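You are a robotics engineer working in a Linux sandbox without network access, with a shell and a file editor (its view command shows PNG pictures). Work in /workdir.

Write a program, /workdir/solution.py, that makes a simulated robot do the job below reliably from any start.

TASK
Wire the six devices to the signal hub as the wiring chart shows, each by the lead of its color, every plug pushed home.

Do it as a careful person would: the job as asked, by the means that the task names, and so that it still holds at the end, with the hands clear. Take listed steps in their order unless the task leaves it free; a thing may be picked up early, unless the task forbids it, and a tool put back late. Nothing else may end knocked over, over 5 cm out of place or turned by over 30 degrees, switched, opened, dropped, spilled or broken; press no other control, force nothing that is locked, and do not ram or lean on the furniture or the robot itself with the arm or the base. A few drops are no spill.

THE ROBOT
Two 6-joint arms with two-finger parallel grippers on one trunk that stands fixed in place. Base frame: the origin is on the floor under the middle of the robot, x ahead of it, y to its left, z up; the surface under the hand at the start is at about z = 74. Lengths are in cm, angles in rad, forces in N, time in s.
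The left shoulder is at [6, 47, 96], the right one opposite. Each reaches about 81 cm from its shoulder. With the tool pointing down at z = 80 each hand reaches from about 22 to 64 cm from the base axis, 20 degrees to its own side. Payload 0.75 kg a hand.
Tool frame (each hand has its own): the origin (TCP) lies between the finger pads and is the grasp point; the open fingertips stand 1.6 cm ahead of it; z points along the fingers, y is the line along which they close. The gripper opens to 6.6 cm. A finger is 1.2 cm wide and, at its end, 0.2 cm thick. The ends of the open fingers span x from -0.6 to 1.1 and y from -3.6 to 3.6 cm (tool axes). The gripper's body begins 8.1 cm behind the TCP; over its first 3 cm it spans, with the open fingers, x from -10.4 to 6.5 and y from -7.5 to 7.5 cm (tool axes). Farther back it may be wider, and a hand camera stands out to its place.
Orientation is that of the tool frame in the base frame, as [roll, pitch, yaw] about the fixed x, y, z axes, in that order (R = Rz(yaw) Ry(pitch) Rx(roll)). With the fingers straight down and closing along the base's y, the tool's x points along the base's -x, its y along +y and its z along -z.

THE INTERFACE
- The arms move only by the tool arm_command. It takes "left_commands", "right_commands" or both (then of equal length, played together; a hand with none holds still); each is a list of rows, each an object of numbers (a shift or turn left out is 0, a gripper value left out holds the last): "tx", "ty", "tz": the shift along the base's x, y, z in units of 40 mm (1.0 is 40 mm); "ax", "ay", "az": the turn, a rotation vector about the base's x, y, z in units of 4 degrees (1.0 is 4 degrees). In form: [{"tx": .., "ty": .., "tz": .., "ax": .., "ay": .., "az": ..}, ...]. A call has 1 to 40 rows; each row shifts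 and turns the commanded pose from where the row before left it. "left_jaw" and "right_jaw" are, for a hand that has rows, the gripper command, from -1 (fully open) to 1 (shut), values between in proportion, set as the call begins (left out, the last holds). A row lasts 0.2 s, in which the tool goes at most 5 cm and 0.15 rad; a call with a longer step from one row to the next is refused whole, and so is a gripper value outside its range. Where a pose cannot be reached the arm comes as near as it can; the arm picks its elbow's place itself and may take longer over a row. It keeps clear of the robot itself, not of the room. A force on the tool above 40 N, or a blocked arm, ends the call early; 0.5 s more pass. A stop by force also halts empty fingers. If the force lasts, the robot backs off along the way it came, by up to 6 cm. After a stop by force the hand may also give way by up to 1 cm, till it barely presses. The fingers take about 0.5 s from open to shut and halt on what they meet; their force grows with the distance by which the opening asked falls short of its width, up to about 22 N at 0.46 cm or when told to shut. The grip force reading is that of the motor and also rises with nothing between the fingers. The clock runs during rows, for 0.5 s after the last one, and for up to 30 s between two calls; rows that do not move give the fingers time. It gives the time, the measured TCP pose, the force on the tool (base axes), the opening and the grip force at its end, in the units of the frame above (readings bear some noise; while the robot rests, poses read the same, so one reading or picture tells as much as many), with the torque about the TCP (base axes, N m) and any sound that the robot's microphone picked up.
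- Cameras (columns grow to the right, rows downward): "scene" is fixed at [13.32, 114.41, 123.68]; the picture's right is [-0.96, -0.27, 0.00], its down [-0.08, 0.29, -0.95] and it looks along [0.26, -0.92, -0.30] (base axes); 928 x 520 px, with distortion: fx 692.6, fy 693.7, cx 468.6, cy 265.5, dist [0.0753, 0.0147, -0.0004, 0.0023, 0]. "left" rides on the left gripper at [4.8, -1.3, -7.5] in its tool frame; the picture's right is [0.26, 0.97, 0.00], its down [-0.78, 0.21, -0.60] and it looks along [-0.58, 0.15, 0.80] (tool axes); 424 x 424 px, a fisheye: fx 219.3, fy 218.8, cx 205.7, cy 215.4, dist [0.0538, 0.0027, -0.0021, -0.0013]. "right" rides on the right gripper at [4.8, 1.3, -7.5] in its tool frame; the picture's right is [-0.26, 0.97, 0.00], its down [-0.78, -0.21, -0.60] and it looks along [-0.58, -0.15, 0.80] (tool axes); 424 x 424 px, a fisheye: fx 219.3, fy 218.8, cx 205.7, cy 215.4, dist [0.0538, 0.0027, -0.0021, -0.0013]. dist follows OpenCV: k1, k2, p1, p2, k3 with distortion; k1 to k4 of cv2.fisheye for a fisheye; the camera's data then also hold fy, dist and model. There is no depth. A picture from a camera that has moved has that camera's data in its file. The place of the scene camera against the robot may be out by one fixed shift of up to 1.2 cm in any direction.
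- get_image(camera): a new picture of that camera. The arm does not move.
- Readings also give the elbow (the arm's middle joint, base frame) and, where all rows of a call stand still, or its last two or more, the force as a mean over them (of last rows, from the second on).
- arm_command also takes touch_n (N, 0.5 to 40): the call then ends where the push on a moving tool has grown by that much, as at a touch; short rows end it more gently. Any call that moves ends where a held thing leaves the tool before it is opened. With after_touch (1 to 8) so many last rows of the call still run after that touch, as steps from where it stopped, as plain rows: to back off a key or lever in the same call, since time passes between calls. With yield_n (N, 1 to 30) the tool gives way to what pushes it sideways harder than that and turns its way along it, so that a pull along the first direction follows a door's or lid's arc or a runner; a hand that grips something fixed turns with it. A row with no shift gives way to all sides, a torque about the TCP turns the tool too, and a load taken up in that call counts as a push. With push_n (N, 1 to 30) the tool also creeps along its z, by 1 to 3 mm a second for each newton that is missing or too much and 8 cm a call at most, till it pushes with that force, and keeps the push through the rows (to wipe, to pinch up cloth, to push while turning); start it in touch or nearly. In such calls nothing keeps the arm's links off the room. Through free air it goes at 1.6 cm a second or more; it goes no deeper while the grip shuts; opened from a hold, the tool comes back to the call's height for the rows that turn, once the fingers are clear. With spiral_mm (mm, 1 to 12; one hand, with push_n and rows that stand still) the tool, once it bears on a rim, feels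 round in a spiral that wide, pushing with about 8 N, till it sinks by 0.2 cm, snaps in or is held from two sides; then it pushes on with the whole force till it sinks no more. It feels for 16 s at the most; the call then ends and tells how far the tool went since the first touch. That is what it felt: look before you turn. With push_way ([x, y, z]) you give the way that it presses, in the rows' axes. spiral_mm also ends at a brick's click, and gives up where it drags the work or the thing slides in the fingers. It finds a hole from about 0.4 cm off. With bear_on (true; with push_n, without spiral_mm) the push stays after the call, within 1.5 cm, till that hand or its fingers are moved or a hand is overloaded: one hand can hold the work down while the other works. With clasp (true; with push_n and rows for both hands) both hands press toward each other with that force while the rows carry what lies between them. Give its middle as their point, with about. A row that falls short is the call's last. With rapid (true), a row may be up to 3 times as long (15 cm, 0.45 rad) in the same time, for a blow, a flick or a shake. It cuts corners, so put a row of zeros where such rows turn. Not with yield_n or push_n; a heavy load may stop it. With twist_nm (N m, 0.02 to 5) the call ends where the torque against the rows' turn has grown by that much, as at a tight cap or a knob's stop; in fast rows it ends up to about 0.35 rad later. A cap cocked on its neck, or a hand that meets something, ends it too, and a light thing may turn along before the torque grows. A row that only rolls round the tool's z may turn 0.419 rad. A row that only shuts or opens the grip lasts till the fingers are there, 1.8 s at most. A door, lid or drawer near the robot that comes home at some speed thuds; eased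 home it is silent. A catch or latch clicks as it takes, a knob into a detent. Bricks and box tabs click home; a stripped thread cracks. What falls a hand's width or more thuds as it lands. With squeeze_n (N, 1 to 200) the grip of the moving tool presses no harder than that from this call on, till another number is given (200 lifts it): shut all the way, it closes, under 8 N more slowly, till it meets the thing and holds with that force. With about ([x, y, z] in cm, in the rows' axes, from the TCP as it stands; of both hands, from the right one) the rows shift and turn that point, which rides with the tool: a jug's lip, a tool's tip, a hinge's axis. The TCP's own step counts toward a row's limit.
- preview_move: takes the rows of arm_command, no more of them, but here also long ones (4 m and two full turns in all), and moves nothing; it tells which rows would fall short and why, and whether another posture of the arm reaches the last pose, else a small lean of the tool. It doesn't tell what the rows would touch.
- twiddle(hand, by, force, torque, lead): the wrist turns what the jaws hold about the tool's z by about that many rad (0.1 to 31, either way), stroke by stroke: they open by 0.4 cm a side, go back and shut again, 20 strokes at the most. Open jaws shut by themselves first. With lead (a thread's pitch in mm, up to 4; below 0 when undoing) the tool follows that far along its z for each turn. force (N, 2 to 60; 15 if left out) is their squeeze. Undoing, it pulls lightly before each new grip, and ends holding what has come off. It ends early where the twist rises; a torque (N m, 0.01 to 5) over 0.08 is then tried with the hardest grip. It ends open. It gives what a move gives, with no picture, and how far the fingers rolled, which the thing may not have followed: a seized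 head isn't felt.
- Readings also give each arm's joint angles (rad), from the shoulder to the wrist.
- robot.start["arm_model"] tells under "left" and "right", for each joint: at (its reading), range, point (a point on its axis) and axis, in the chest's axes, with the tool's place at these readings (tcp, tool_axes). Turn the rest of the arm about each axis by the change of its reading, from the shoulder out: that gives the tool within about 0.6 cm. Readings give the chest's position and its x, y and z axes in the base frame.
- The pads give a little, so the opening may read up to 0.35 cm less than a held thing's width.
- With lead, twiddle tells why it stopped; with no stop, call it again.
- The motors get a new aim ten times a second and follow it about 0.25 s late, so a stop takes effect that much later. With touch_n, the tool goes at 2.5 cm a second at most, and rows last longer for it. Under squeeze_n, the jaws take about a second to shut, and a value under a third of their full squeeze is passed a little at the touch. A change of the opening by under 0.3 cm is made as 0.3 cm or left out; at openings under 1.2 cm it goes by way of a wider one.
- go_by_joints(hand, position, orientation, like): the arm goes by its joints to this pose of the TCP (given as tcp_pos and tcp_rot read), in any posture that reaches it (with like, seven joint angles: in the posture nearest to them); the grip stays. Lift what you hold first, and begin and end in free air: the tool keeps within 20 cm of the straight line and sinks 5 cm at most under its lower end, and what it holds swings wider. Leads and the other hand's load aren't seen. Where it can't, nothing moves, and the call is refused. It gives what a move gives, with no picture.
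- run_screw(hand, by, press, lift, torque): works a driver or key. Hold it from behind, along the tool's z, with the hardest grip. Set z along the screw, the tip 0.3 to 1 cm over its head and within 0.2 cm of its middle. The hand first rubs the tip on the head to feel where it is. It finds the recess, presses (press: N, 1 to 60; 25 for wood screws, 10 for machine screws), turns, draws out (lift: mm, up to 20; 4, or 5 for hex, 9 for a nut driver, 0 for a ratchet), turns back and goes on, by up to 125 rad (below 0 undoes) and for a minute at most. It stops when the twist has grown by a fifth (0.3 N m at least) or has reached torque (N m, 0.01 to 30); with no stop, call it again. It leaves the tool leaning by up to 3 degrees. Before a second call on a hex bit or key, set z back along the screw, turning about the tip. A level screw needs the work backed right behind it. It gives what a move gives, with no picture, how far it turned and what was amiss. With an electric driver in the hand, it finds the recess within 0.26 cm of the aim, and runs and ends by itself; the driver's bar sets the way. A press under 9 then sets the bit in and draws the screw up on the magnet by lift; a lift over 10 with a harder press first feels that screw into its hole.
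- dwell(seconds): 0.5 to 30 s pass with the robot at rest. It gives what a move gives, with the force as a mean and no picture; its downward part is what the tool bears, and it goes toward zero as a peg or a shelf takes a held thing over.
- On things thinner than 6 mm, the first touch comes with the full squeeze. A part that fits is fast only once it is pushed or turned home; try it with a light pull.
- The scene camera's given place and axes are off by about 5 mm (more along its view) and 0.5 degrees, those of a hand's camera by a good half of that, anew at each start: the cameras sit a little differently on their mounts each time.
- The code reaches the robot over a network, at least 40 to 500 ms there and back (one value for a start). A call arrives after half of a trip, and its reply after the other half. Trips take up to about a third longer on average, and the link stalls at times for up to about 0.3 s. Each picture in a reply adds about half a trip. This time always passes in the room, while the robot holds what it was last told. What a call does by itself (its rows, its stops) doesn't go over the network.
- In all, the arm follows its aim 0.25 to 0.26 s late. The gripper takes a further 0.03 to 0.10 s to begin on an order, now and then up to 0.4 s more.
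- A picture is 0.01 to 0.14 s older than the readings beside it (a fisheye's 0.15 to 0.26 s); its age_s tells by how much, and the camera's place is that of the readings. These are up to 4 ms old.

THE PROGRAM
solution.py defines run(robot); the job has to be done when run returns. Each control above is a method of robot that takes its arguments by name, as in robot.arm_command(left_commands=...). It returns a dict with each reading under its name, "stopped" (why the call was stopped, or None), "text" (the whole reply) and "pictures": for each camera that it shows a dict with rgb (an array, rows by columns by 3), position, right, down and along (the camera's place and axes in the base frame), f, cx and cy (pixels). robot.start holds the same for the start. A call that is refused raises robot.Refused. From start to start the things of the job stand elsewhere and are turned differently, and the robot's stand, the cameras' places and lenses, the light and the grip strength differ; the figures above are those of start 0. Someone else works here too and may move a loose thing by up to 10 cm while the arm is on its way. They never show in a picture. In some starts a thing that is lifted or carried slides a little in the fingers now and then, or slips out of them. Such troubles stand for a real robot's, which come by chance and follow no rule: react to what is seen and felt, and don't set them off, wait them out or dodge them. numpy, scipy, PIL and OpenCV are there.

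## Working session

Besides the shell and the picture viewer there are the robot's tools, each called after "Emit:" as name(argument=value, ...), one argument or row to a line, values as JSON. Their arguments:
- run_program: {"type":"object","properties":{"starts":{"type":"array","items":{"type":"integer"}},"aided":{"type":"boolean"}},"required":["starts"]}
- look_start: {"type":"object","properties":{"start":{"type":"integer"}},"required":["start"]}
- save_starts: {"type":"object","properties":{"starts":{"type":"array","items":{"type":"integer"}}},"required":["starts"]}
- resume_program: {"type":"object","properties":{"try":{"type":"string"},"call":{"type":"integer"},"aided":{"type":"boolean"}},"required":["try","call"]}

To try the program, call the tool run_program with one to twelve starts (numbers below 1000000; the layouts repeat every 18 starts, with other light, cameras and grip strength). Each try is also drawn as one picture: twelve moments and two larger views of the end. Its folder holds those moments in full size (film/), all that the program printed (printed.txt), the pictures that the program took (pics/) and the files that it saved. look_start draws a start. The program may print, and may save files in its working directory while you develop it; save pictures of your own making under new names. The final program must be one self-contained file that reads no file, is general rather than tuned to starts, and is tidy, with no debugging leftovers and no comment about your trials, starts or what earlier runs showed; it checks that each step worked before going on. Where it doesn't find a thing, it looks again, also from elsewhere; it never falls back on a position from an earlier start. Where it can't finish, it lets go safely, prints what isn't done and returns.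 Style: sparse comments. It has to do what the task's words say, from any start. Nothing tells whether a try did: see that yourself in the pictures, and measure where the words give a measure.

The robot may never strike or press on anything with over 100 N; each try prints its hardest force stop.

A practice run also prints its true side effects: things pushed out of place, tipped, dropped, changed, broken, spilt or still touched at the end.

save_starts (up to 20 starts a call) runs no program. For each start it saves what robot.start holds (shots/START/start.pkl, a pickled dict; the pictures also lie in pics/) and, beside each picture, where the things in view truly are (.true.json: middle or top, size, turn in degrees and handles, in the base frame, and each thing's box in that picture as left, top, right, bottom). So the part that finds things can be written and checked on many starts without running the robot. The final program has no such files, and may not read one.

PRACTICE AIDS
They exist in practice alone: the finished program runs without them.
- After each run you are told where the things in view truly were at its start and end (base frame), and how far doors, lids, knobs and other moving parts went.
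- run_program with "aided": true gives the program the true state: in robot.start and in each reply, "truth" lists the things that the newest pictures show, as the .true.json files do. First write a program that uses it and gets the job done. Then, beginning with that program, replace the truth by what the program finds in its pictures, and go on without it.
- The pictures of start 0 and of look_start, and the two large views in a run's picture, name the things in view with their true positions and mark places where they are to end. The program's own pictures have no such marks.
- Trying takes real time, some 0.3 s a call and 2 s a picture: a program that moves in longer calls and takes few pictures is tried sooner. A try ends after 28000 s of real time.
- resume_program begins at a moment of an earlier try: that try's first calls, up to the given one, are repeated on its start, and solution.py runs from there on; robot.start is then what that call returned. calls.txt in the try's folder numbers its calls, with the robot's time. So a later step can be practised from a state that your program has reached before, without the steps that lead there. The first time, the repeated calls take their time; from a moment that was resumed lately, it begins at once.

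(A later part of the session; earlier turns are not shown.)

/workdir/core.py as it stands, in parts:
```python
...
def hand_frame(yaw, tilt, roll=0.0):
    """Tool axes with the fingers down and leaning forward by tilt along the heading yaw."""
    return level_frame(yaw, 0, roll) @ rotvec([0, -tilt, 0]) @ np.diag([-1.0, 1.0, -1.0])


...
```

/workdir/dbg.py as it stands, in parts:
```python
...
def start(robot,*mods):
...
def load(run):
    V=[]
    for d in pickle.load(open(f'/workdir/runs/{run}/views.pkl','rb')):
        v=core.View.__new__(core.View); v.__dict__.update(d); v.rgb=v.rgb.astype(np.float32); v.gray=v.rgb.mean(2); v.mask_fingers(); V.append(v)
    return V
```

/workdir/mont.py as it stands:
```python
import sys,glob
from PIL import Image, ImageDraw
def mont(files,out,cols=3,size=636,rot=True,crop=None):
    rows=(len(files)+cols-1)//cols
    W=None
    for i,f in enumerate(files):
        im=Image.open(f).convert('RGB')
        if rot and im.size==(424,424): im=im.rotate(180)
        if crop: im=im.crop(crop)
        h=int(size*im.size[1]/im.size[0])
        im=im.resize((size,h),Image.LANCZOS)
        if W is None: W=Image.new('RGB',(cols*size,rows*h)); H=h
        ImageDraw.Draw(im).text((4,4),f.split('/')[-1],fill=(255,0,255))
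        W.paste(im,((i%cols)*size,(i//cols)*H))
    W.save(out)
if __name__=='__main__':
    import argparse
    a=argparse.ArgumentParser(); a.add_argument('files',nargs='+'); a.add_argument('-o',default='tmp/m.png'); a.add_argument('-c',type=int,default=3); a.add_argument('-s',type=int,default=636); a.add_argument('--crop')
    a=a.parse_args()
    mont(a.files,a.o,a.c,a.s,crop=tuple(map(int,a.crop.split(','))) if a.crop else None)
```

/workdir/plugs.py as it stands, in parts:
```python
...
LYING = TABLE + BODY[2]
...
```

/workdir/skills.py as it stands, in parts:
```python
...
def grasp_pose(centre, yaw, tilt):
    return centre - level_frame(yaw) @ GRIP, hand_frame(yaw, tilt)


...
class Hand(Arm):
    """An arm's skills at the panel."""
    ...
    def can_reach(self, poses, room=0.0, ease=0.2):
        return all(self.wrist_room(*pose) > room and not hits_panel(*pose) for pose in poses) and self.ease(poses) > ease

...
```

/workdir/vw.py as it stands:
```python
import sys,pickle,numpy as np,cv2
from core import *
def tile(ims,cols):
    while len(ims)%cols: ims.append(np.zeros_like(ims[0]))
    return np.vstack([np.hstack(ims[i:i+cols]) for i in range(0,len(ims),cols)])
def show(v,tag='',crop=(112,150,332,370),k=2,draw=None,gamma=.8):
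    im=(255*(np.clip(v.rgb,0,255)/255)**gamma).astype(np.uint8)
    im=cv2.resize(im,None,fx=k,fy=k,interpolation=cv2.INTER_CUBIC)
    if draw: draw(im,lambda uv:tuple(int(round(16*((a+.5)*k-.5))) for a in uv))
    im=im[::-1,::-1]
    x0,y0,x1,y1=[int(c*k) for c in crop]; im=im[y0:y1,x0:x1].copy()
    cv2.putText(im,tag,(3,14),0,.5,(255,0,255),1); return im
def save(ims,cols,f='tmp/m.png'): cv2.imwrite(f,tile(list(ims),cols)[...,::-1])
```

```bash
cd /workdir; rm -f tmp/m.png; P=runs/014_start14/pics; python3 mont.py $(for i in 022 024 026 028 036 054 056 060 062 071 153 155 157 159 166 184 186 188 190 197; do echo $P/${i}_scene.png; done) -c 5 -s 400 --crop 250,0,750,520; python3 top.py 014_start14 >/dev/null; cp tmp/m.png tmp/m2.png; python3 mont.py $(for i in 022 024 026 028 036 054 056 060 062 071 153 155 157 159 166; do echo $P/${i}_scene.png; done) -c 5 -s 400 --crop 250,0,750,520; tail -22 runs/014_start14/log.txt | cut -c1-170
```

```text
   see [0, 1] 0 True [-0.  0.  0.  0. -0.  0.] 0.2 #44
   see [3, 5, 9, 10] 0 True [ 0.06  0.03  0.01 -0.04 -0.15  0.06] 0.8 #45
SURVEY blu(-12,50,13|1.0) blu(-7,33,-17|1.0) yel(-12,8,1|1.0) bla(-12,0,5|1.0) yel(-8,-7,-20|1.0) bla(-11,-20,-35|1.0) whi(-16,-26,57|1.0) gre(-10,-28,8|1.0) gre(-9,-35,9
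   go right [-17. -36.  17.] miss 0.22 [-0.07  0.97  0.28] [6. 3. 0.]  
==== left blue [-6.98 32.82 -3.78] 0 15
Traceback (most recent call last):
  File "solution.py", line 5, in run
    try: e1.work(robot,log)
         ~~~~~~~^^^^^^^^^^^
  File "/workdir/e1.py", line 28, in work
    swing(L,get('blue',0),15,0); L.lay([-15,-8],0); snap(robot)
    ~~~~~^^^^^^^^^^^^^^^^^^^^^^
  File "/workdir/e1.py", line 11, in swing
    log('clean',hand.pick(plug,tilt*DEG,[p for p in J.plugs if p is not plug]))
                ~~~~~~~~~^^^^^^^^^^^^^^^^^^^^^^^^^^^^^^^^^^^^^^^^^^^^^^^^^^^^^
  File "/workdir/skills.py", line 164, in pick
    tcp, axes = grasp()
                ~~~~~^^
  File "/workdir/skills.py", line 161, in grasp
    raise Failed('the plug is out of reach')
core.Failed: the plug is out of reach
```

View /workdir/tmp/m.png

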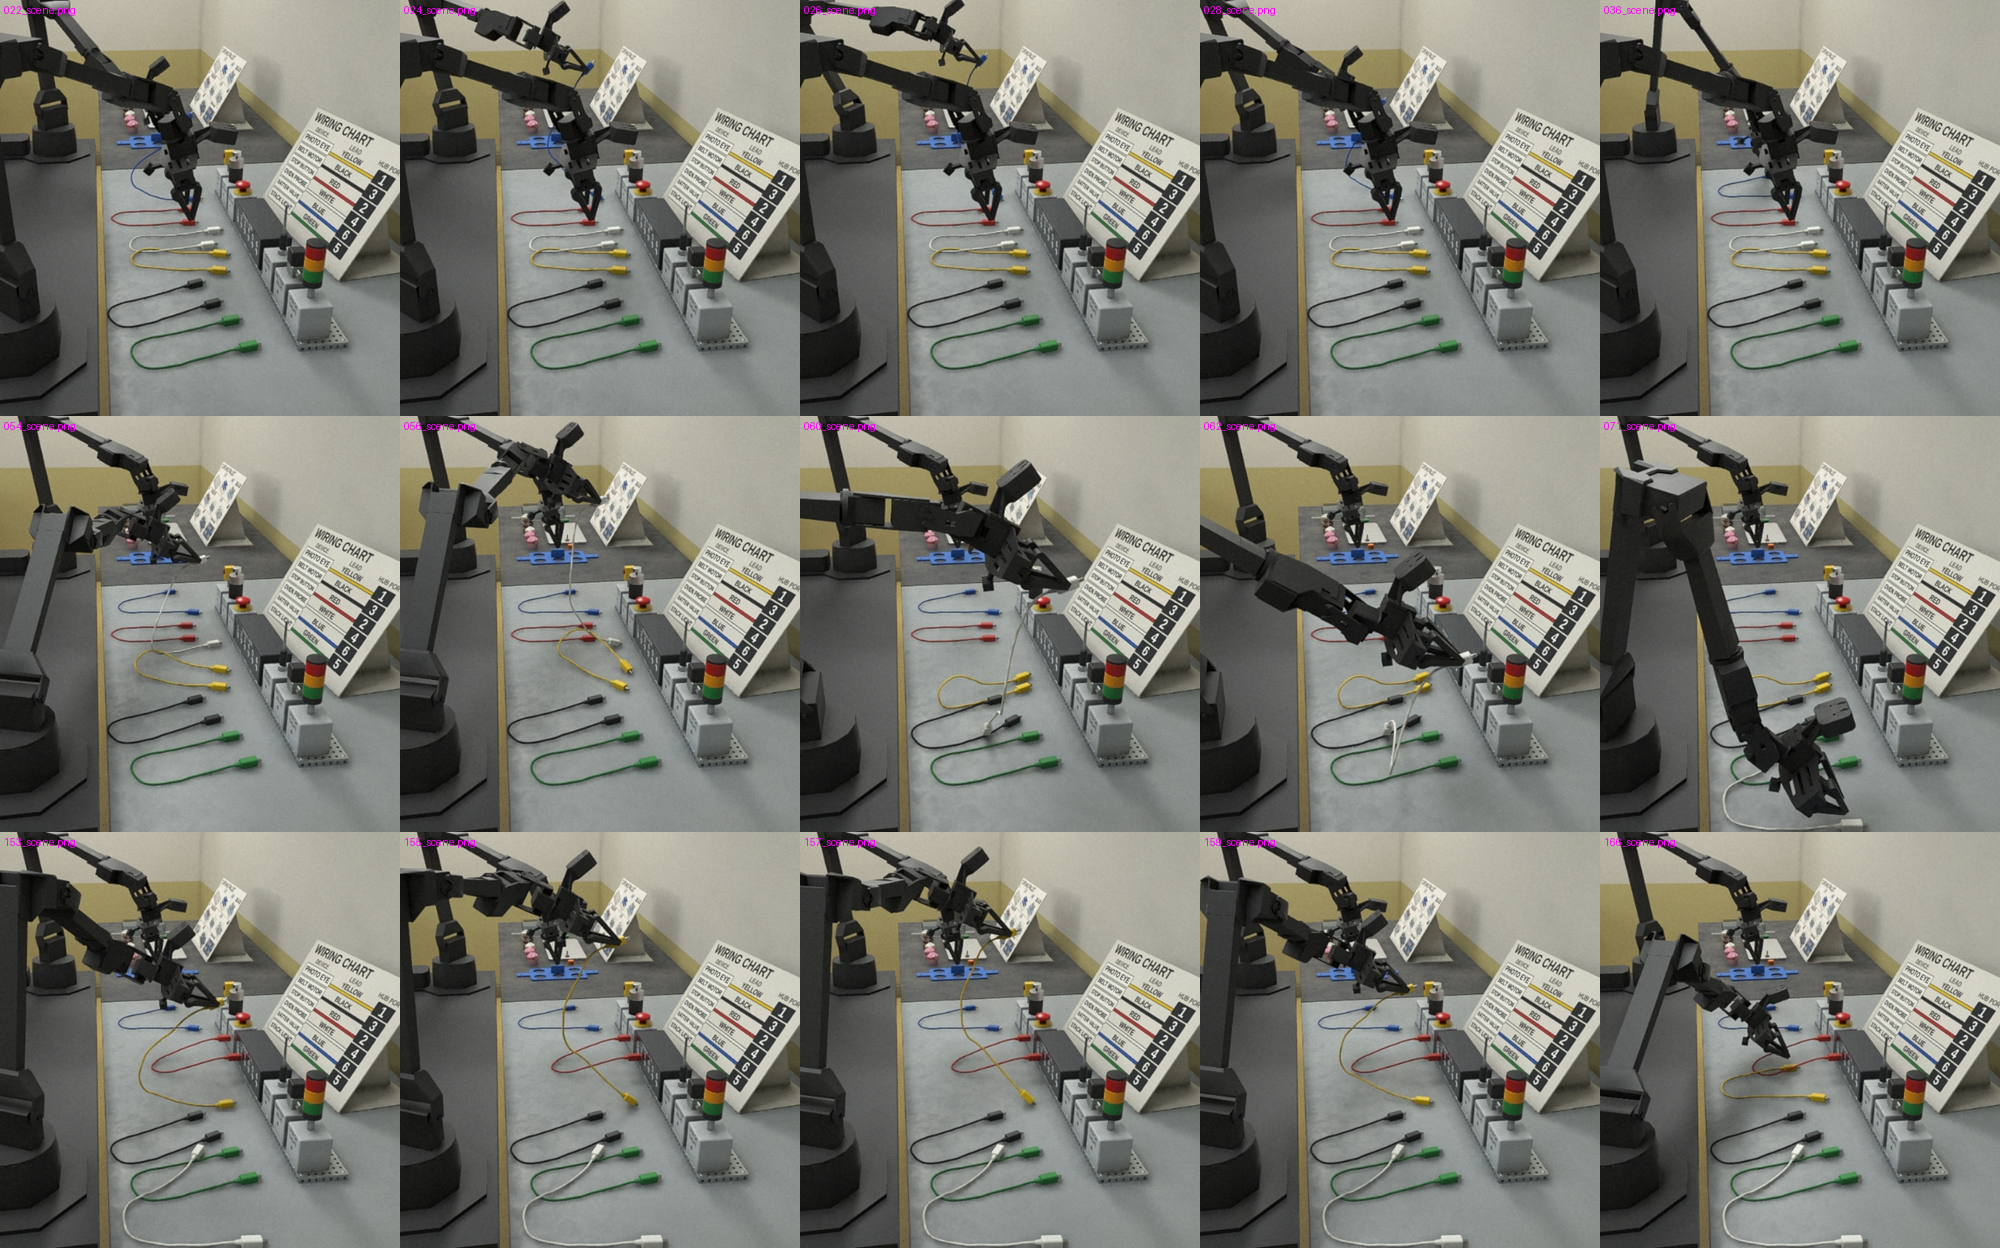

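View /workdir/tmp/m2.png

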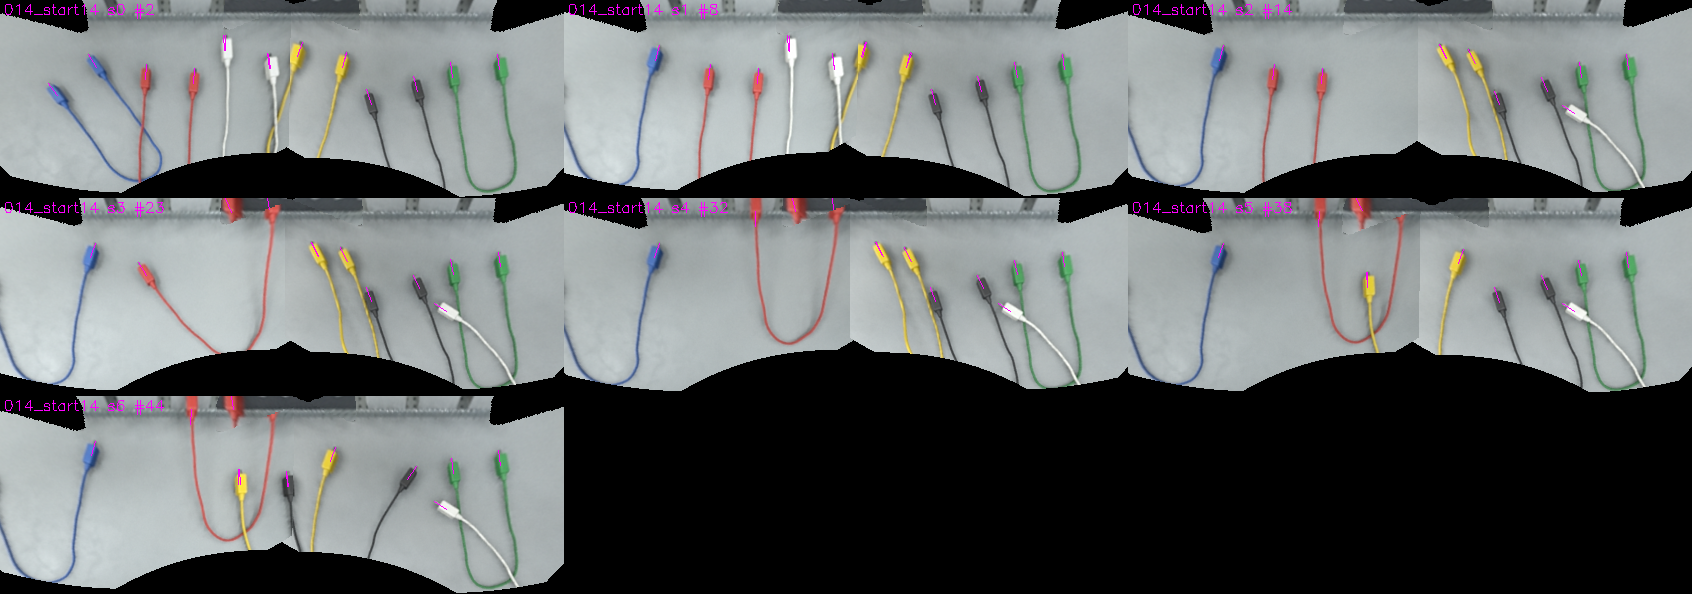

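```bash
cd /workdir; cat > k3.py <<'E'
import pickle,numpy as np
from skills import *
class R: pass
r=R(); r.start=pickle.load(open('shots/0/start.pkl','rb'))
h=Hand(r,'left',set()); h.state[7]=4
for x in (-4,-10,-17):
    print('x',x,'  y:',' '.join('%4d'%y for y in range(-10,54,4)))
    for yaw in (-180,-135,-90,-60,-40,-25,-10,0,10,25,40,60,90,135):
        out=[]
        for y in range(-10,54,4):
            ok=[t for t in (44,48,40,34,28,22,10,0,-10,-25) if h.can_reach([(p+[0,0,dz],a) for p,a in [grasp_pose(np.array([x,y,LYING]),yaw*DEG,t*DEG)] for dz in (0,7)])]
            out.append('%4d'%ok[0] if ok else '   .')
        print('   yaw %4d'%yaw,' '.join(out))
for z in (42,):
  for t,yaw in ((44,0),(60,0),(70,-20),(80,-35),(90,-50),(100,-60)):
    print(z,t,yaw,[y for y in range(-16,54,2) if h.can_reach([(np.array([-10,y,z]),hand_frame(yaw*DEG,t*DEG))],.5,.3)])
E
time python3 k3.py
```

```text
x -4   y:  -10   -6   -2    2    6   10   14   18   22   26   30   34   38   42   46   50
   yaw -180    .    .    .    .  -25  -25  -25  -25  -25  -25  -25  -25  -25    .    .    .
   yaw -135    .    .    .    .    .    .    .    .    .    .    .    .    .    .   10   10
   yaw  -90    .    .    .    .    .    .    .    .    .    .    .   44   44   44   44   44
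   yaw  -60    .    .    .    .    .    .    .    .    .    .    .   44   44   44   44   44
   yaw  -40    .   44   44   40   34   34    .    .    .    .   44   44   44   44   44   44
   yaw  -25    .    .   44   44   44   44   44   44    .    .    .    .    .   40   40   44
   yaw  -10    .    .   48   44   44   44   44   44   44   44   44    .    .    .   10   10
   yaw    0    .    .    .   44   44   44   44   44   44   44   44   44   44   22   10   10
   yaw   10    .    .    .    .   44   44   44   44   44   44   44   44   44   44   40   10
   yaw   25    .    .    .    .    .   44   44   44   44   44   44   44   44   44   44   44
   yaw   40    .    .    .    .    .    .   44   44   44   44   44   44   44   44   44   44
   yaw   60    .    .    .    .    .    .    .    .    .    .    .    .    .  -25   40   44
   yaw   90    .    .    .    .    .    .    .    .    .    .    .    .  -25    0   22   40
   yaw  135    .    .    .    .    .    .    .    .    .    .    .  -25  -25  -10   10   10
x -10   y:  -10   -6   -2    2    6   10   14   18   22   26   30   34   38   42   46   50
   yaw -180    .    .    .  -25    0   10   10   10   10   10   10   10    0  -10    .    .
   yaw -135    .    .    .    .   10   10   10   10   10   10   10   10   40   40   40   40
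   yaw  -90    .   40   40   40   40   40   40   40   40   40   44   44   44   44   44   44
   yaw  -60   44   40   40   34   34   48   44   44   44   44   44   44   44   44   44   44
   yaw  -40   44   44   44   44   48   28   28   22   22   22   10   34   34   40   40   44
   yaw  -25    .   44   44   44   44   44   44   44   44   22   10   10   10   10   34   34
   yaw  -10    .    .   44   44   44   44   44   44   44   44   40   34   10   10   10   10
   yaw    0    .    .   44   44   44   44   44   44   44   44   44   44   34   10   10   10
   yaw   10    .    .    .   44   44   44   44   44   44   44   44   44   44   34   34   10
   yaw   25    .    .    .    .   44   44   44   44   44   44   44   44   44   44   40   34
   yaw   40    .    .    .    .   10   44   44   44   44   44   44   44   44   44   44   44
   yaw   60    .    .    .    .    0   22   44   44   44   44   44   44   44   44   44   44
   yaw   90    .    .  -25  -25    0   10   22   34   40   40   40   40   40   40   40   44
   yaw  135    .    .    .    .    .    .    .    .    .    .  -10    0   10   10   28   34
x -17   y:  -10   -6   -2    2    6   10   14   18   22   26   30   34   38   42   46   50
   yaw -180    .    .  -25    0   22   34   34   34   34   34   34   22   10    0    .    .
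   yaw -135    .    .   34   44   44   44   44   44   44   44   44   44   44   44   44   44
   yaw  -90   44   44   44   44   44   44   44   44   44   44   44   44   44   44   44   44
   yaw  -60   44   40   34   28   28   22   22   22   34   34   34   34   34   34   34   40
   yaw  -40   44   44   44   44   44   44   44   22   10   10   10   10   10   28   28   34
   yaw  -25   44   44   44   44   44   44   44   44   40   34   10   10   10   10   10   28
   yaw  -10    .   44   44   44   44   44   44   44   44   44   34   28   10   10   10   10
   yaw    0    .    .   44   44   44   44   44   44   44   44   40   34   28   10   10   10
   yaw   10    .    .   44   44   44   44   44   44   44   44   44   40   34   28   28   10
   yaw   25    .    .    .   44   44   44   44   44   44   44   44   44   40   34   28   28
   yaw   40    .    .    .   10   44   44   44   44   44   44   44   44   44   44   34   34
   yaw   60    .    .  -25    0   22   40   44   44   44   44   44   44   44   44   44   44
   yaw   90    .  -25  -10    0   10   22   34   44   44   44   44   44   44   44   44   44
   yaw  135    .  -25  -10  -25  -25  -25    .    .    .    .    .  -10    0   10   28   44
42 44 0 [14, 16, 18, 20, 22, 24, 26, 28, 30, 32, 34, 36, 38, 40, 42, 44, 46, 48, 50, 52]
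42 60 0 [10, 12, 14, 16, 18, 20, 22, 24, 26, 28, 30, 32, 34, 36, 38, 40, 42, 44, 46, 48, 50, 52]
42 70 -20 [0, 2, 4, 6, 8, 10, 12, 14, 16, 18, 20, 22, 24, 26, 28, 30, 32, 34, 36, 38, 40, 42, 44, 46, 48, 50, 52]
42 80 -35 [-6, -4, -2, 0, 2, 4, 6, 8, 10, 12, 14, 34, 36, 38, 40, 42, 44, 46, 48, 50, 52]
42 90 -50 [18, 20, 22, 24, 26, 28, 30, 32, 34, 36, 38, 40, 42, 44, 46, 48, 50, 52]
42 100 -60 [4, 6, 8, 10, 12, 14, 16, 18, 20, 22, 24, 26, 28, 30, 32, 34, 36, 38, 40, 42, 44, 46, 48, 50, 52]
real	0m8.764s
user	0m8.902s
sys	0m0.036s
```

```bash
cd /workdir; grep -h -A14 '   tip' runs/014_start14/log.txt | grep -v '   see' | cut -c1-150 | head -44; echo; for r in 013_start0 013_start14 013_start3 013_start7; do grep -E '====|   tip|push 0|push 2|spiral|FAILED' runs/$r/log.txt | awk '/====/{if(l)print l; l=$2" "$3; next} {gsub(/ +/," "); l=l" |"substr($0,1,34)} END{print l}' | grep tip | sed 's/tip //g; s/push /p/g' | cut -c1-230; done
```

```text
   tip [-3.6  -0.33  0.1 ]
   go left [-4.47  5.05  1.41] miss 0.42 [-0.87  0.89  1.6 ] [-7. 11.  3.]  
   hold 1.00 3 [ 0.56  0.05 -1.4 ] [ 0.03 -2.47 -1.7 ]
   tip [-1.53 -0.2   0.07]
   go left [-3.66  5.04  1.42] miss 0.30 [-0.84  0.91  1.56] [-8. 11.  3.]  
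   hold 1.00 3 [ 0.56  0.05 -1.4 ] [-0.02 -2.62 -1.81]
   tip [-0.6  -0.07 -0.1 ]
   push 0 [-0.09 -0.1  -0.11] [-8. 12.  3.]  
   push 2 [-0.02 -0.1  -0.09] [-14.  16.   6.]  
   spiral [ 0.93 -0.13 -0.11] [-6.  8. -0.] 136.5 it sank and bears again, or is held from snap
   go left [-3.2   4.99  5.55] miss 0.59 [-0.73  0.98  1.39] [  8. -12.  -5.]  
   seat [-1.62 -0.03  0.06] [-0.11  1.34  1.02] 0.98
   go left [-6.    5.05  5.07] miss 0.10 [-0.76  0.96  1.47] [  8. -13.  -4.]  
   go left [-17.  20.  17.] miss 1.12 [-0.23  1.14  1.04] [ 5. -8. -1.]  
SURVEY blu(-12,50,12|1.0) blu(-7,33,-16|1.0) red(-10,24,33|1.0) yel(-7,-5,28|1.0) yel(-8,-10,26|1.0) bla(-14,-14,17|0.8) bla(-12,-22,23|1.0) whi(-16,-
==== left red [-9.86 23.61 -3.78] 2 44
   go left [-10.32  23.31   3.56] miss 0.65 [-0.95  1.04  2.2 ] [ 1. -1.  3.]  
--
   tip [-3.41 -0.    0.2 ]
   go left [-4.56 16.46  1.28] miss 0.21 [-1.21  0.65  1.92] [-6.  7.  3.]  
   hold 1.00 3 [ 0.52  0.02 -1.27] [-0.26 -0.79 -0.65]
   tip [-1.28 -0.14  0.05]
   go left [-3.74 16.46  1.28] miss 0.20 [-1.2   0.64  1.9 ] [-6.  7.  3.]  
   hold 1.00 3 [ 0.52  0.03 -1.27] [-0.32 -0.38 -0.68]
   tip [-0.5   0.01 -0.03]
   push 0 [-0.05 -0.04 -0.1 ] [-6.  5.  3.]  
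   push 2 [ 0.21 -0.04 -0.09] [-12.   8.   4.]  
   spiral [ 0.95 -0.09 -0.1 ] [-3.  3.  2.] 177.9 it sank and bears again, or is held from snap
   go left [-3.21 16.38  5.29] miss 0.45 [-1.04  0.69  1.69] [ 7. -7. -6.]  
   seat [-1.52  0.    0.01] [1.52 0.41 0.99] 1.00
   go left [-6.   16.52  5.  ] miss 0.16 [-1.07  0.69  1.77] [ 7. -7. -5.]  
   go left [-17.  20.  17.] miss 0.76 [-0.22  1.14  1.04] [-1. -1. -4.]  
SURVEY blu(-12,50,12|1.0) blu(-7,33,-17|1.0) yel(-7,-5,28|1.0) yel(-8,-10,26|1.0) bla(-14,-14,17|0.8) bla(-12,-22,23|1.0) whi(-16,-26,58|1.0) gre(-10,
   go left [-17.  36.  17.] miss 0.43 [-0.15  0.99  0.68] [ 6. -5.  1.]  
==== right yellow [-6.61 -5.06 -3.8 ] 0 44.0
   go right [-7.1  -5.32  3.56] miss 0.84 [-1.46  0.25  1.7 ] [-5. -5.  3.]  

left red | [-3.46 0.04 0.03] | [-1.3 -0.02 0.04] | [-0.57 0.01 -0.05] | p0 [-0.01 0.01 -0.09] [-6. 6. | p2 [ 0.18 -0.02 -0.05] [-11.  | spiral [ 0.96 0.03 -0.15] [-19. 1
right blue | [-3.43 0.13 0.26] | [-1.25 0.03 -0. ] | [-0.48 -0.04 -0.04] | p0 [ 0.06 0.05 -0.13] [-6. -6 | p2 [ 0.18 0.03 -0.09] [-11. - | spiral [ 1.13 0.05 -0.14] [ 0. -1
left red | [-3.43 -0.08 0.22] | [-1.44 0.19 -0.32] | [-0.62 0.17 -0.29] | p0 [-0.12 0.16 -0.17] [-7. 10 | p2 [ 0.17 -0.04 -0.11] [-10.  | spiral [ 0.54 -0.06 -0.18] [-8. 1 | spiral [ 1.05 -0.05 -0.17] [-2. 3
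left yellow | [-3.22 0.01 0.15] | [-1.34 0.15 -0.07] | [-0.42 -0.01 -0.09] | p0 [-0.14 -0. -0.07] [-7. 3.  | p2 [ 0.24 -0.04 0. ] [-14. 5. | spiral [ 0.92 -0.05 -0.08] [-0. 1
left yellow | [-3.17 0.57 0.57] | [-0.97 0.42 0.47] | [-0.26 0.52 0.46] | p0 [-0.03 0.47 0.16] [-8. 10. | p2 [0.03 0.01 0.06] [-8. 8. 2 | spiral [ 0.96 -0.06 -0.15] [-1. 3
right green | [-3.38 -0.06 0.21] | [-1.77 -0.16 -0.34] | [-0.9 -0.1 -0.32] | p0 [-0.13 -0.18 -0.28] [-6. - | p2 [ 0.27 0.03 -0.12] [-9. -1
right black | [-3.69 0.01 0.22] | [-1.46 0.02 -0.08] | [-0.49 -0.06 -0.09] | p0 [-0.08 0.03 -0.12] [ -8. - | p2 [-0.02 0.04 -0.12] [-14. - | spiral [ 0.84 0.09 -0.16] [-3. -4
right blue | [-3.38 0.11 0.22] | [-1.26 -0.02 -0.05] | [-0.47 0.12 0.03] | p0 [-0. 0.12 -0.06] [-9. -3.  | p2 [ 0.26 0.06 -0.07] [-14. -
right white | [-3.2 -0.13 0.49] | [-1.51 0.12 0.03] | [-0.64 0.11 -0.07] | p0 [-0.11 0.06 -0.08] [-11. - | p2 [-0.04 0.08 -0.08] [-16. - | spiral [ 0.85 0.09 -0.1 ] [0. 0. 
right white | [-2.95 -0.1 0.29] |FAILED the plug has slid in the fi
right green | [-3.53 0.04 0.24] | [-1.39 -0.06 -0.18] | [-0.53 -0.12 -0.11] | p0 [-0.02 0.06 -0.13] [-7. -7 | p2 [ 0.07 0.07 -0.09] [-12. - | spiral [ 1. 0.07 -0.12] [0. 3. 1.
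left black | [-3.34 -0.05 0.15] | [-1.37 0.02 -0.08] | [-0.53 -0.07 -0.01] | p0 [-0.21 0.02 -0.1 ] [-6. 4. | p2 [ 0.28 -0. -0.01] [-10. 5.
right green | [-3.45 -0.04 0.18] | [-1.4 0.13 -0.11] | [-0.44 -0. -0.04] | p0 [-0.02 0.13 -0.03] [-5. -2 | p2 [ 0.3 0.06 -0.04] [-15. -4
left red | [-3.35 -0.09 0.26] | [-1.47 0.13 -0.16] | [-0.72 0.1 -0.26] | p0 [-0.16 0.14 -0.3 ] [-8. 10 | p2 [-0.11 -0.15 -0.3 ] [-14.  | spiral [-0.08 -1.38 -0.89] [-5. 8 | spiral [-0.09 -3.79 -0.93] [ 2. - | p20 [-0.04 -4.95 -0.8
right black | [-3.71 -0.02 0.07] | [-1.34 0.01 -0.12] | [-0.55 -0.02 -0.04] | p0 [-0.03 0.04 0.01] [ -8. -1 | p2 [0.17 0.03 0.07] [-15. -16 | spiral [ 1.14 -0.01 0.06] [-0. 1.
right green | [-3.5 -0.14 -0.01] | [-1.42 0.17 -0.04] | [-0.59 0.04 -0.16] | p0 [-0.03 -0.04 0.11] [-7. -6 | p2 [0.11 0.05 0.03] [-13. -12 | spiral [ 1.01 -0.01 0.06] [-2. -3
left red | [-3.48 0. 0.07] | [-1.31 0.02 -0.03] | [-0.53 0.01 -0.18] | p0 [-0.11 -0.02 -0.13] [-7. 1 | p2 [ 0.14 -0.02 -0.04] [-12.  | spiral [ 0.95 0.01 -0.07] [-6. 9.
right white | [-3.6 -0.29 -0.14] | [-1.16 0.2 0.24] | [-0.49 0.29 -0.02] | p0 [-0. 0.1 0.1] [2. 0. 3.]  | p2 [ 0.33 0.06 -0.03] [-13. - | spiral [ 1.04 0.06 -0.07] [-5. -2
right white | [-3.69 -0.27 0.13] | [-1.51 0.28 -0.19] | [-0.55 0.21 -0.2 ] | p0 [ 0.08 -0.1 -0.1 ] [1. 1.  | p2 [ 0.32 -0. -0.02] [-8. -8. | spiral [ 1.19 0.07 -0.09] [ 1. -0
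left red | [-3.37 0.11 0.12] | [-1.36 0.02 -0.01] | [-0.61 -0.06 -0.08] | p0 [ 0.01 0.11 -0.11] [-6. 6. | p2 [ 0.21 -0.11 -0.05] [-11.  | spiral [ 0.95 -0.08 -0.06] [-3. 4
left black | [-3.24 0.04 0.29] | [-1.17 -0.03 -0.3 ] | [-0.5 -0.13 0.11] | p0 [-0.01 -0.03 -0.18] [-1. 1 | p2 [ 0.45 -0.03 0.05] [-3. 1. | spiral [ 1.25 -0. -0.07] [-0. 0. 
right blue | [-3.37 0.21 0.17] | [-1.43 -0.02 -0.2 ] | [-0.47 -0.02 -0.12] | p0 [0.01 0.09 0.07] [-6. -3.  | p2 [0.34 0.05 0.07] [-9. -3. 
right blue | [-3.66 0.07 -0.11] | [-1.29 0.03 -0.01] | [-0.55 0.02 0.06] | p0 [-0.06 0.02 -0.06] [-6. -7 | p2 [ 0.01 0.08 -0.05] [-14. - | spiral [ 0.98 0.04 -0.04] [-2. -2
left yellow | [-3.63 -0.37 0.12] | [-1.18 -0.21 0. ] | [-0.52 -0.23 -0.16] | p0 [-0.22 -0.15 -0.29] [-7. - | p2 [ 0.13 -0.07 -0.12] [-12.  | spiral [ 0.93 -0.09 -0.21] [-2. 1
left red | [-3.5 0.04 0.18] | [-1.47 0.1 -0.16] | [-0.54 -0. -0.14] | p0 [-0.23 -0.01 -0.1 ] [-7. 7 | p2 [ 0.09 -0.07 -0.03] [-14.  | spiral [ 0.95 -0.08 -0.04] [ 0. -
right black | [-3.59 -0.13 -0.05] | [-1.36 0.13 -0.18] | [-0.58 0.03 -0.13] | p0 [-0. -0.07 0.1 ] [ -5. -10 | p2 [0.15 0. 0.1 ] [-15. -16.  | spiral [1.02 0.05 0.07] [-2. -2. 
left black | [-3.54 -0.08 0.26] | [-1.44 0.03 -0.19] | [-0.41 -0.07 -0.02] | p0 [-0.07 -0.07 -0.05] [-7. 4 | p2 [ 0.29 -0.07 -0.05] [-11. 
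right blue | [-3.41 -0.08 -0.01] | [-1.41 0.05 -0.15] | [-0.64 0.02 -0.07] | p0 [-0.04 0.05 -0.06] [-6. -4 | p2 [ 0.3 0.04 -0.01] [-10. -4 | spiral [1.13 0.01 0.1 ] [-15. 5.  | p20 [ 1.32 -0.08 0.71] [-30.  | p26 [ 1.43 -0.09 0.88
right blue | [-3.43 0.08 0.29] | [-1.46 -0.17 -0.24] | [-0.57 -0.02 -0.13] | p0 [ 0.06 -0.07 0.03] [-6. -3 | p2 [0.3 0.07 0.07] [-14. -4. 
left yellow | [-3.6 0.47 0.2 ] | [-1.59 0.25 -0.27] | [-0.73 0.23 -0.33] | p0 [-0.37 0.14 -0.29] [-6. 2. | p2 [ 0.13 0.03 -0.19] [-8. 3. | spiral [ 0.97 -0.02 -0.19] [-1. 1
right blue | [-3.57 -0.63 0.13] | [-1.35 0.1 -0.16] | [-0.57 -0.04 -0.1 ] | p0 [ 0.05 0.04 -0.06] [-6. -7 | p2 [0.13 0.05 0.01] [-12. -8. | spiral [1.03 0.08 0. ] [1. 1. 1.]
right green | [-3.53 0.04 0.05] | [-1.46 0.1 -0.13] | [-0.59 0.01 -0.18] | p0 [-0.02 0.15 0.13] [-6. -8. | p2 [0.06 0.03 0.06] [-12. -9. | spiral [0.98 0.06 0.03] [0. 3. 0.
right white | [-3.68 -0.04 0.19] | [-1.94 0.28 -0.33] | [-0.84 0.08 -0.22] | p0 [-0.26 0.02 -0.09] [-7. -9 | p2 [-0.06 0.14 -0.21] [-11. - | spiral [ 0.06 1.08 -0.78] [ 3. 5. | spiral [ 0.14 1.48 -0.92] [-24. - |FAILED the plug di
right white | [-3.37 -0.41 -0.27] | [-1.5 0.1 -0.17] | [-0.84 -0.12 -0.33] | p0 [-0.04 0.15 0.12] [-6. -4. | p2 [ 0.39 -0.02 0.07] [-9. -7 | spiral [1.19 0. 0.03] [0. 2. 1.] 
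left yellow | [-3.62 -0.07 0.16] | [-1.65 -0.17 -0.21] | [-0.58 -0.14 -0.06] | p0 [-0.07 -0.13 -0.14] [-10.  | p2 [-0.01 -0.05 -0.12] [-19.  | spiral [ 0.53 0.02 -0.25] [-2. 2. | spiral [ 0.56 0.02 -0.28] [-1. 1. | p20 [ 0.56 0.01
right black | [-3.66 0.08 0.12] | [-1.49 0.05 -0.11] | [-0.58 -0.02 -0.18] | p0 [-0.07 0.02 -0.2 ] [-10. - | p2 [-0.03 0.04 -0.2 ] [-14. - | spiral [ 0.9 0.05 -0.19] [-1. -2.
left red | [-3.56 -0.04 0.02] | [-1.52 -0.05 -0.15] | [-0.58 -0.04 -0.12] | p0 [-0.2 -0.04 0.03] [-6. 10. | p2 [ 0.01 -0.03 0.03] [-13. 1 | spiral [ 0.89 -0.03 0.03] [-0. 1.
left red | [-3.4 -0.3 0.72] | [-1.65 0. 0.14] | [-0.81 -0. 0.17] | p0 [-0.23 0.17 0.03] [-5. 6.  | p2 [ 0.01 -0. 0.02] [-12. 10. | spiral [ 0.98 -0.04 -0. ] [-1. -1
left yellow | [-2.96 0.05 0.41] | [-1.27 -0.16 -0. ] | [-0.49 -0.13 0.02] | p0 [-0.52 -0.29 -0.28] [-8. 2 | p2 [-0.65 -0.11 -0.87] [-20.  | spiral [ 1.74 -0.22 -0.71] [-1. - |FAILED the plug did not go in
left black | [-3.95 0.64 -0.97] | [-1.37 -0.06 -0.05] | [-0.56 0.02 -0.21] | p0 [-0.2 0.14 -0.13] [-6. 3.  | p2 [-0.06 0.02 -0.1 ] [-16. 7 | spiral [ 0.78 -0.14 -0.14] [ 0. -
right blue | [-3.63 -0.08 0.05] | [-1.53 -0.07 -0.26] | [-0.66 -0.07 -0.17] | p0 [ 0.02 0.05 -0.24] [-6. -2 | p2 [ 0.18 -0. -0.13] [-6. -0. | spiral [ 0.97 -0.01 -0.12] [-1. -
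right blue | [-3.67 -0.75 0.11] | [-1.29 0.05 -0.15] | [-0.48 0.07 -0.08] | p0 [ 0.04 0.03 -0.17] [-7. -6 | p2 [ 0.26 -0.01 -0.12] [-9. - | spiral [ 1.12 -0.06 -0.11] [-0. 0
right white | [-3.47 -0.04 -0. ] | [-1.38 0.02 -0.09] | [-0.76 0.02 -0.16] | p0 [-0.09 0.04 -0.05] [-10. - | p2 [ 0.14 0.06 -0.02] [-12. - | spiral [ 0.82 0.04 -0.04] [-2. -2
left yellow | [-3.62 0.53 -0.4 ] | [-1.88 0.47 -0.48] | [-1.16 0.47 -0.58] | p0 [-0.79 0.47 -0.61] [-6. 1. | p2 [-0.15 0.57 -0.47] [-4. -0 | spiral [ 0.63 1.84 -1.56] [-18. 1 | spiral [ 1.74 1.88 -0.59] [-20. 6 | p20 [ 1.74 1.61 -
left yellow | [-3.13 0.02 0.5 ] | [-1.33 -0.02 -0.08] | [-0.53 -0. -0.01] | p0 [-0.13 -0.06 0.04] [-6. 2. | p2 [ 0.31 -0. 0.04] [-13. 4. 
```

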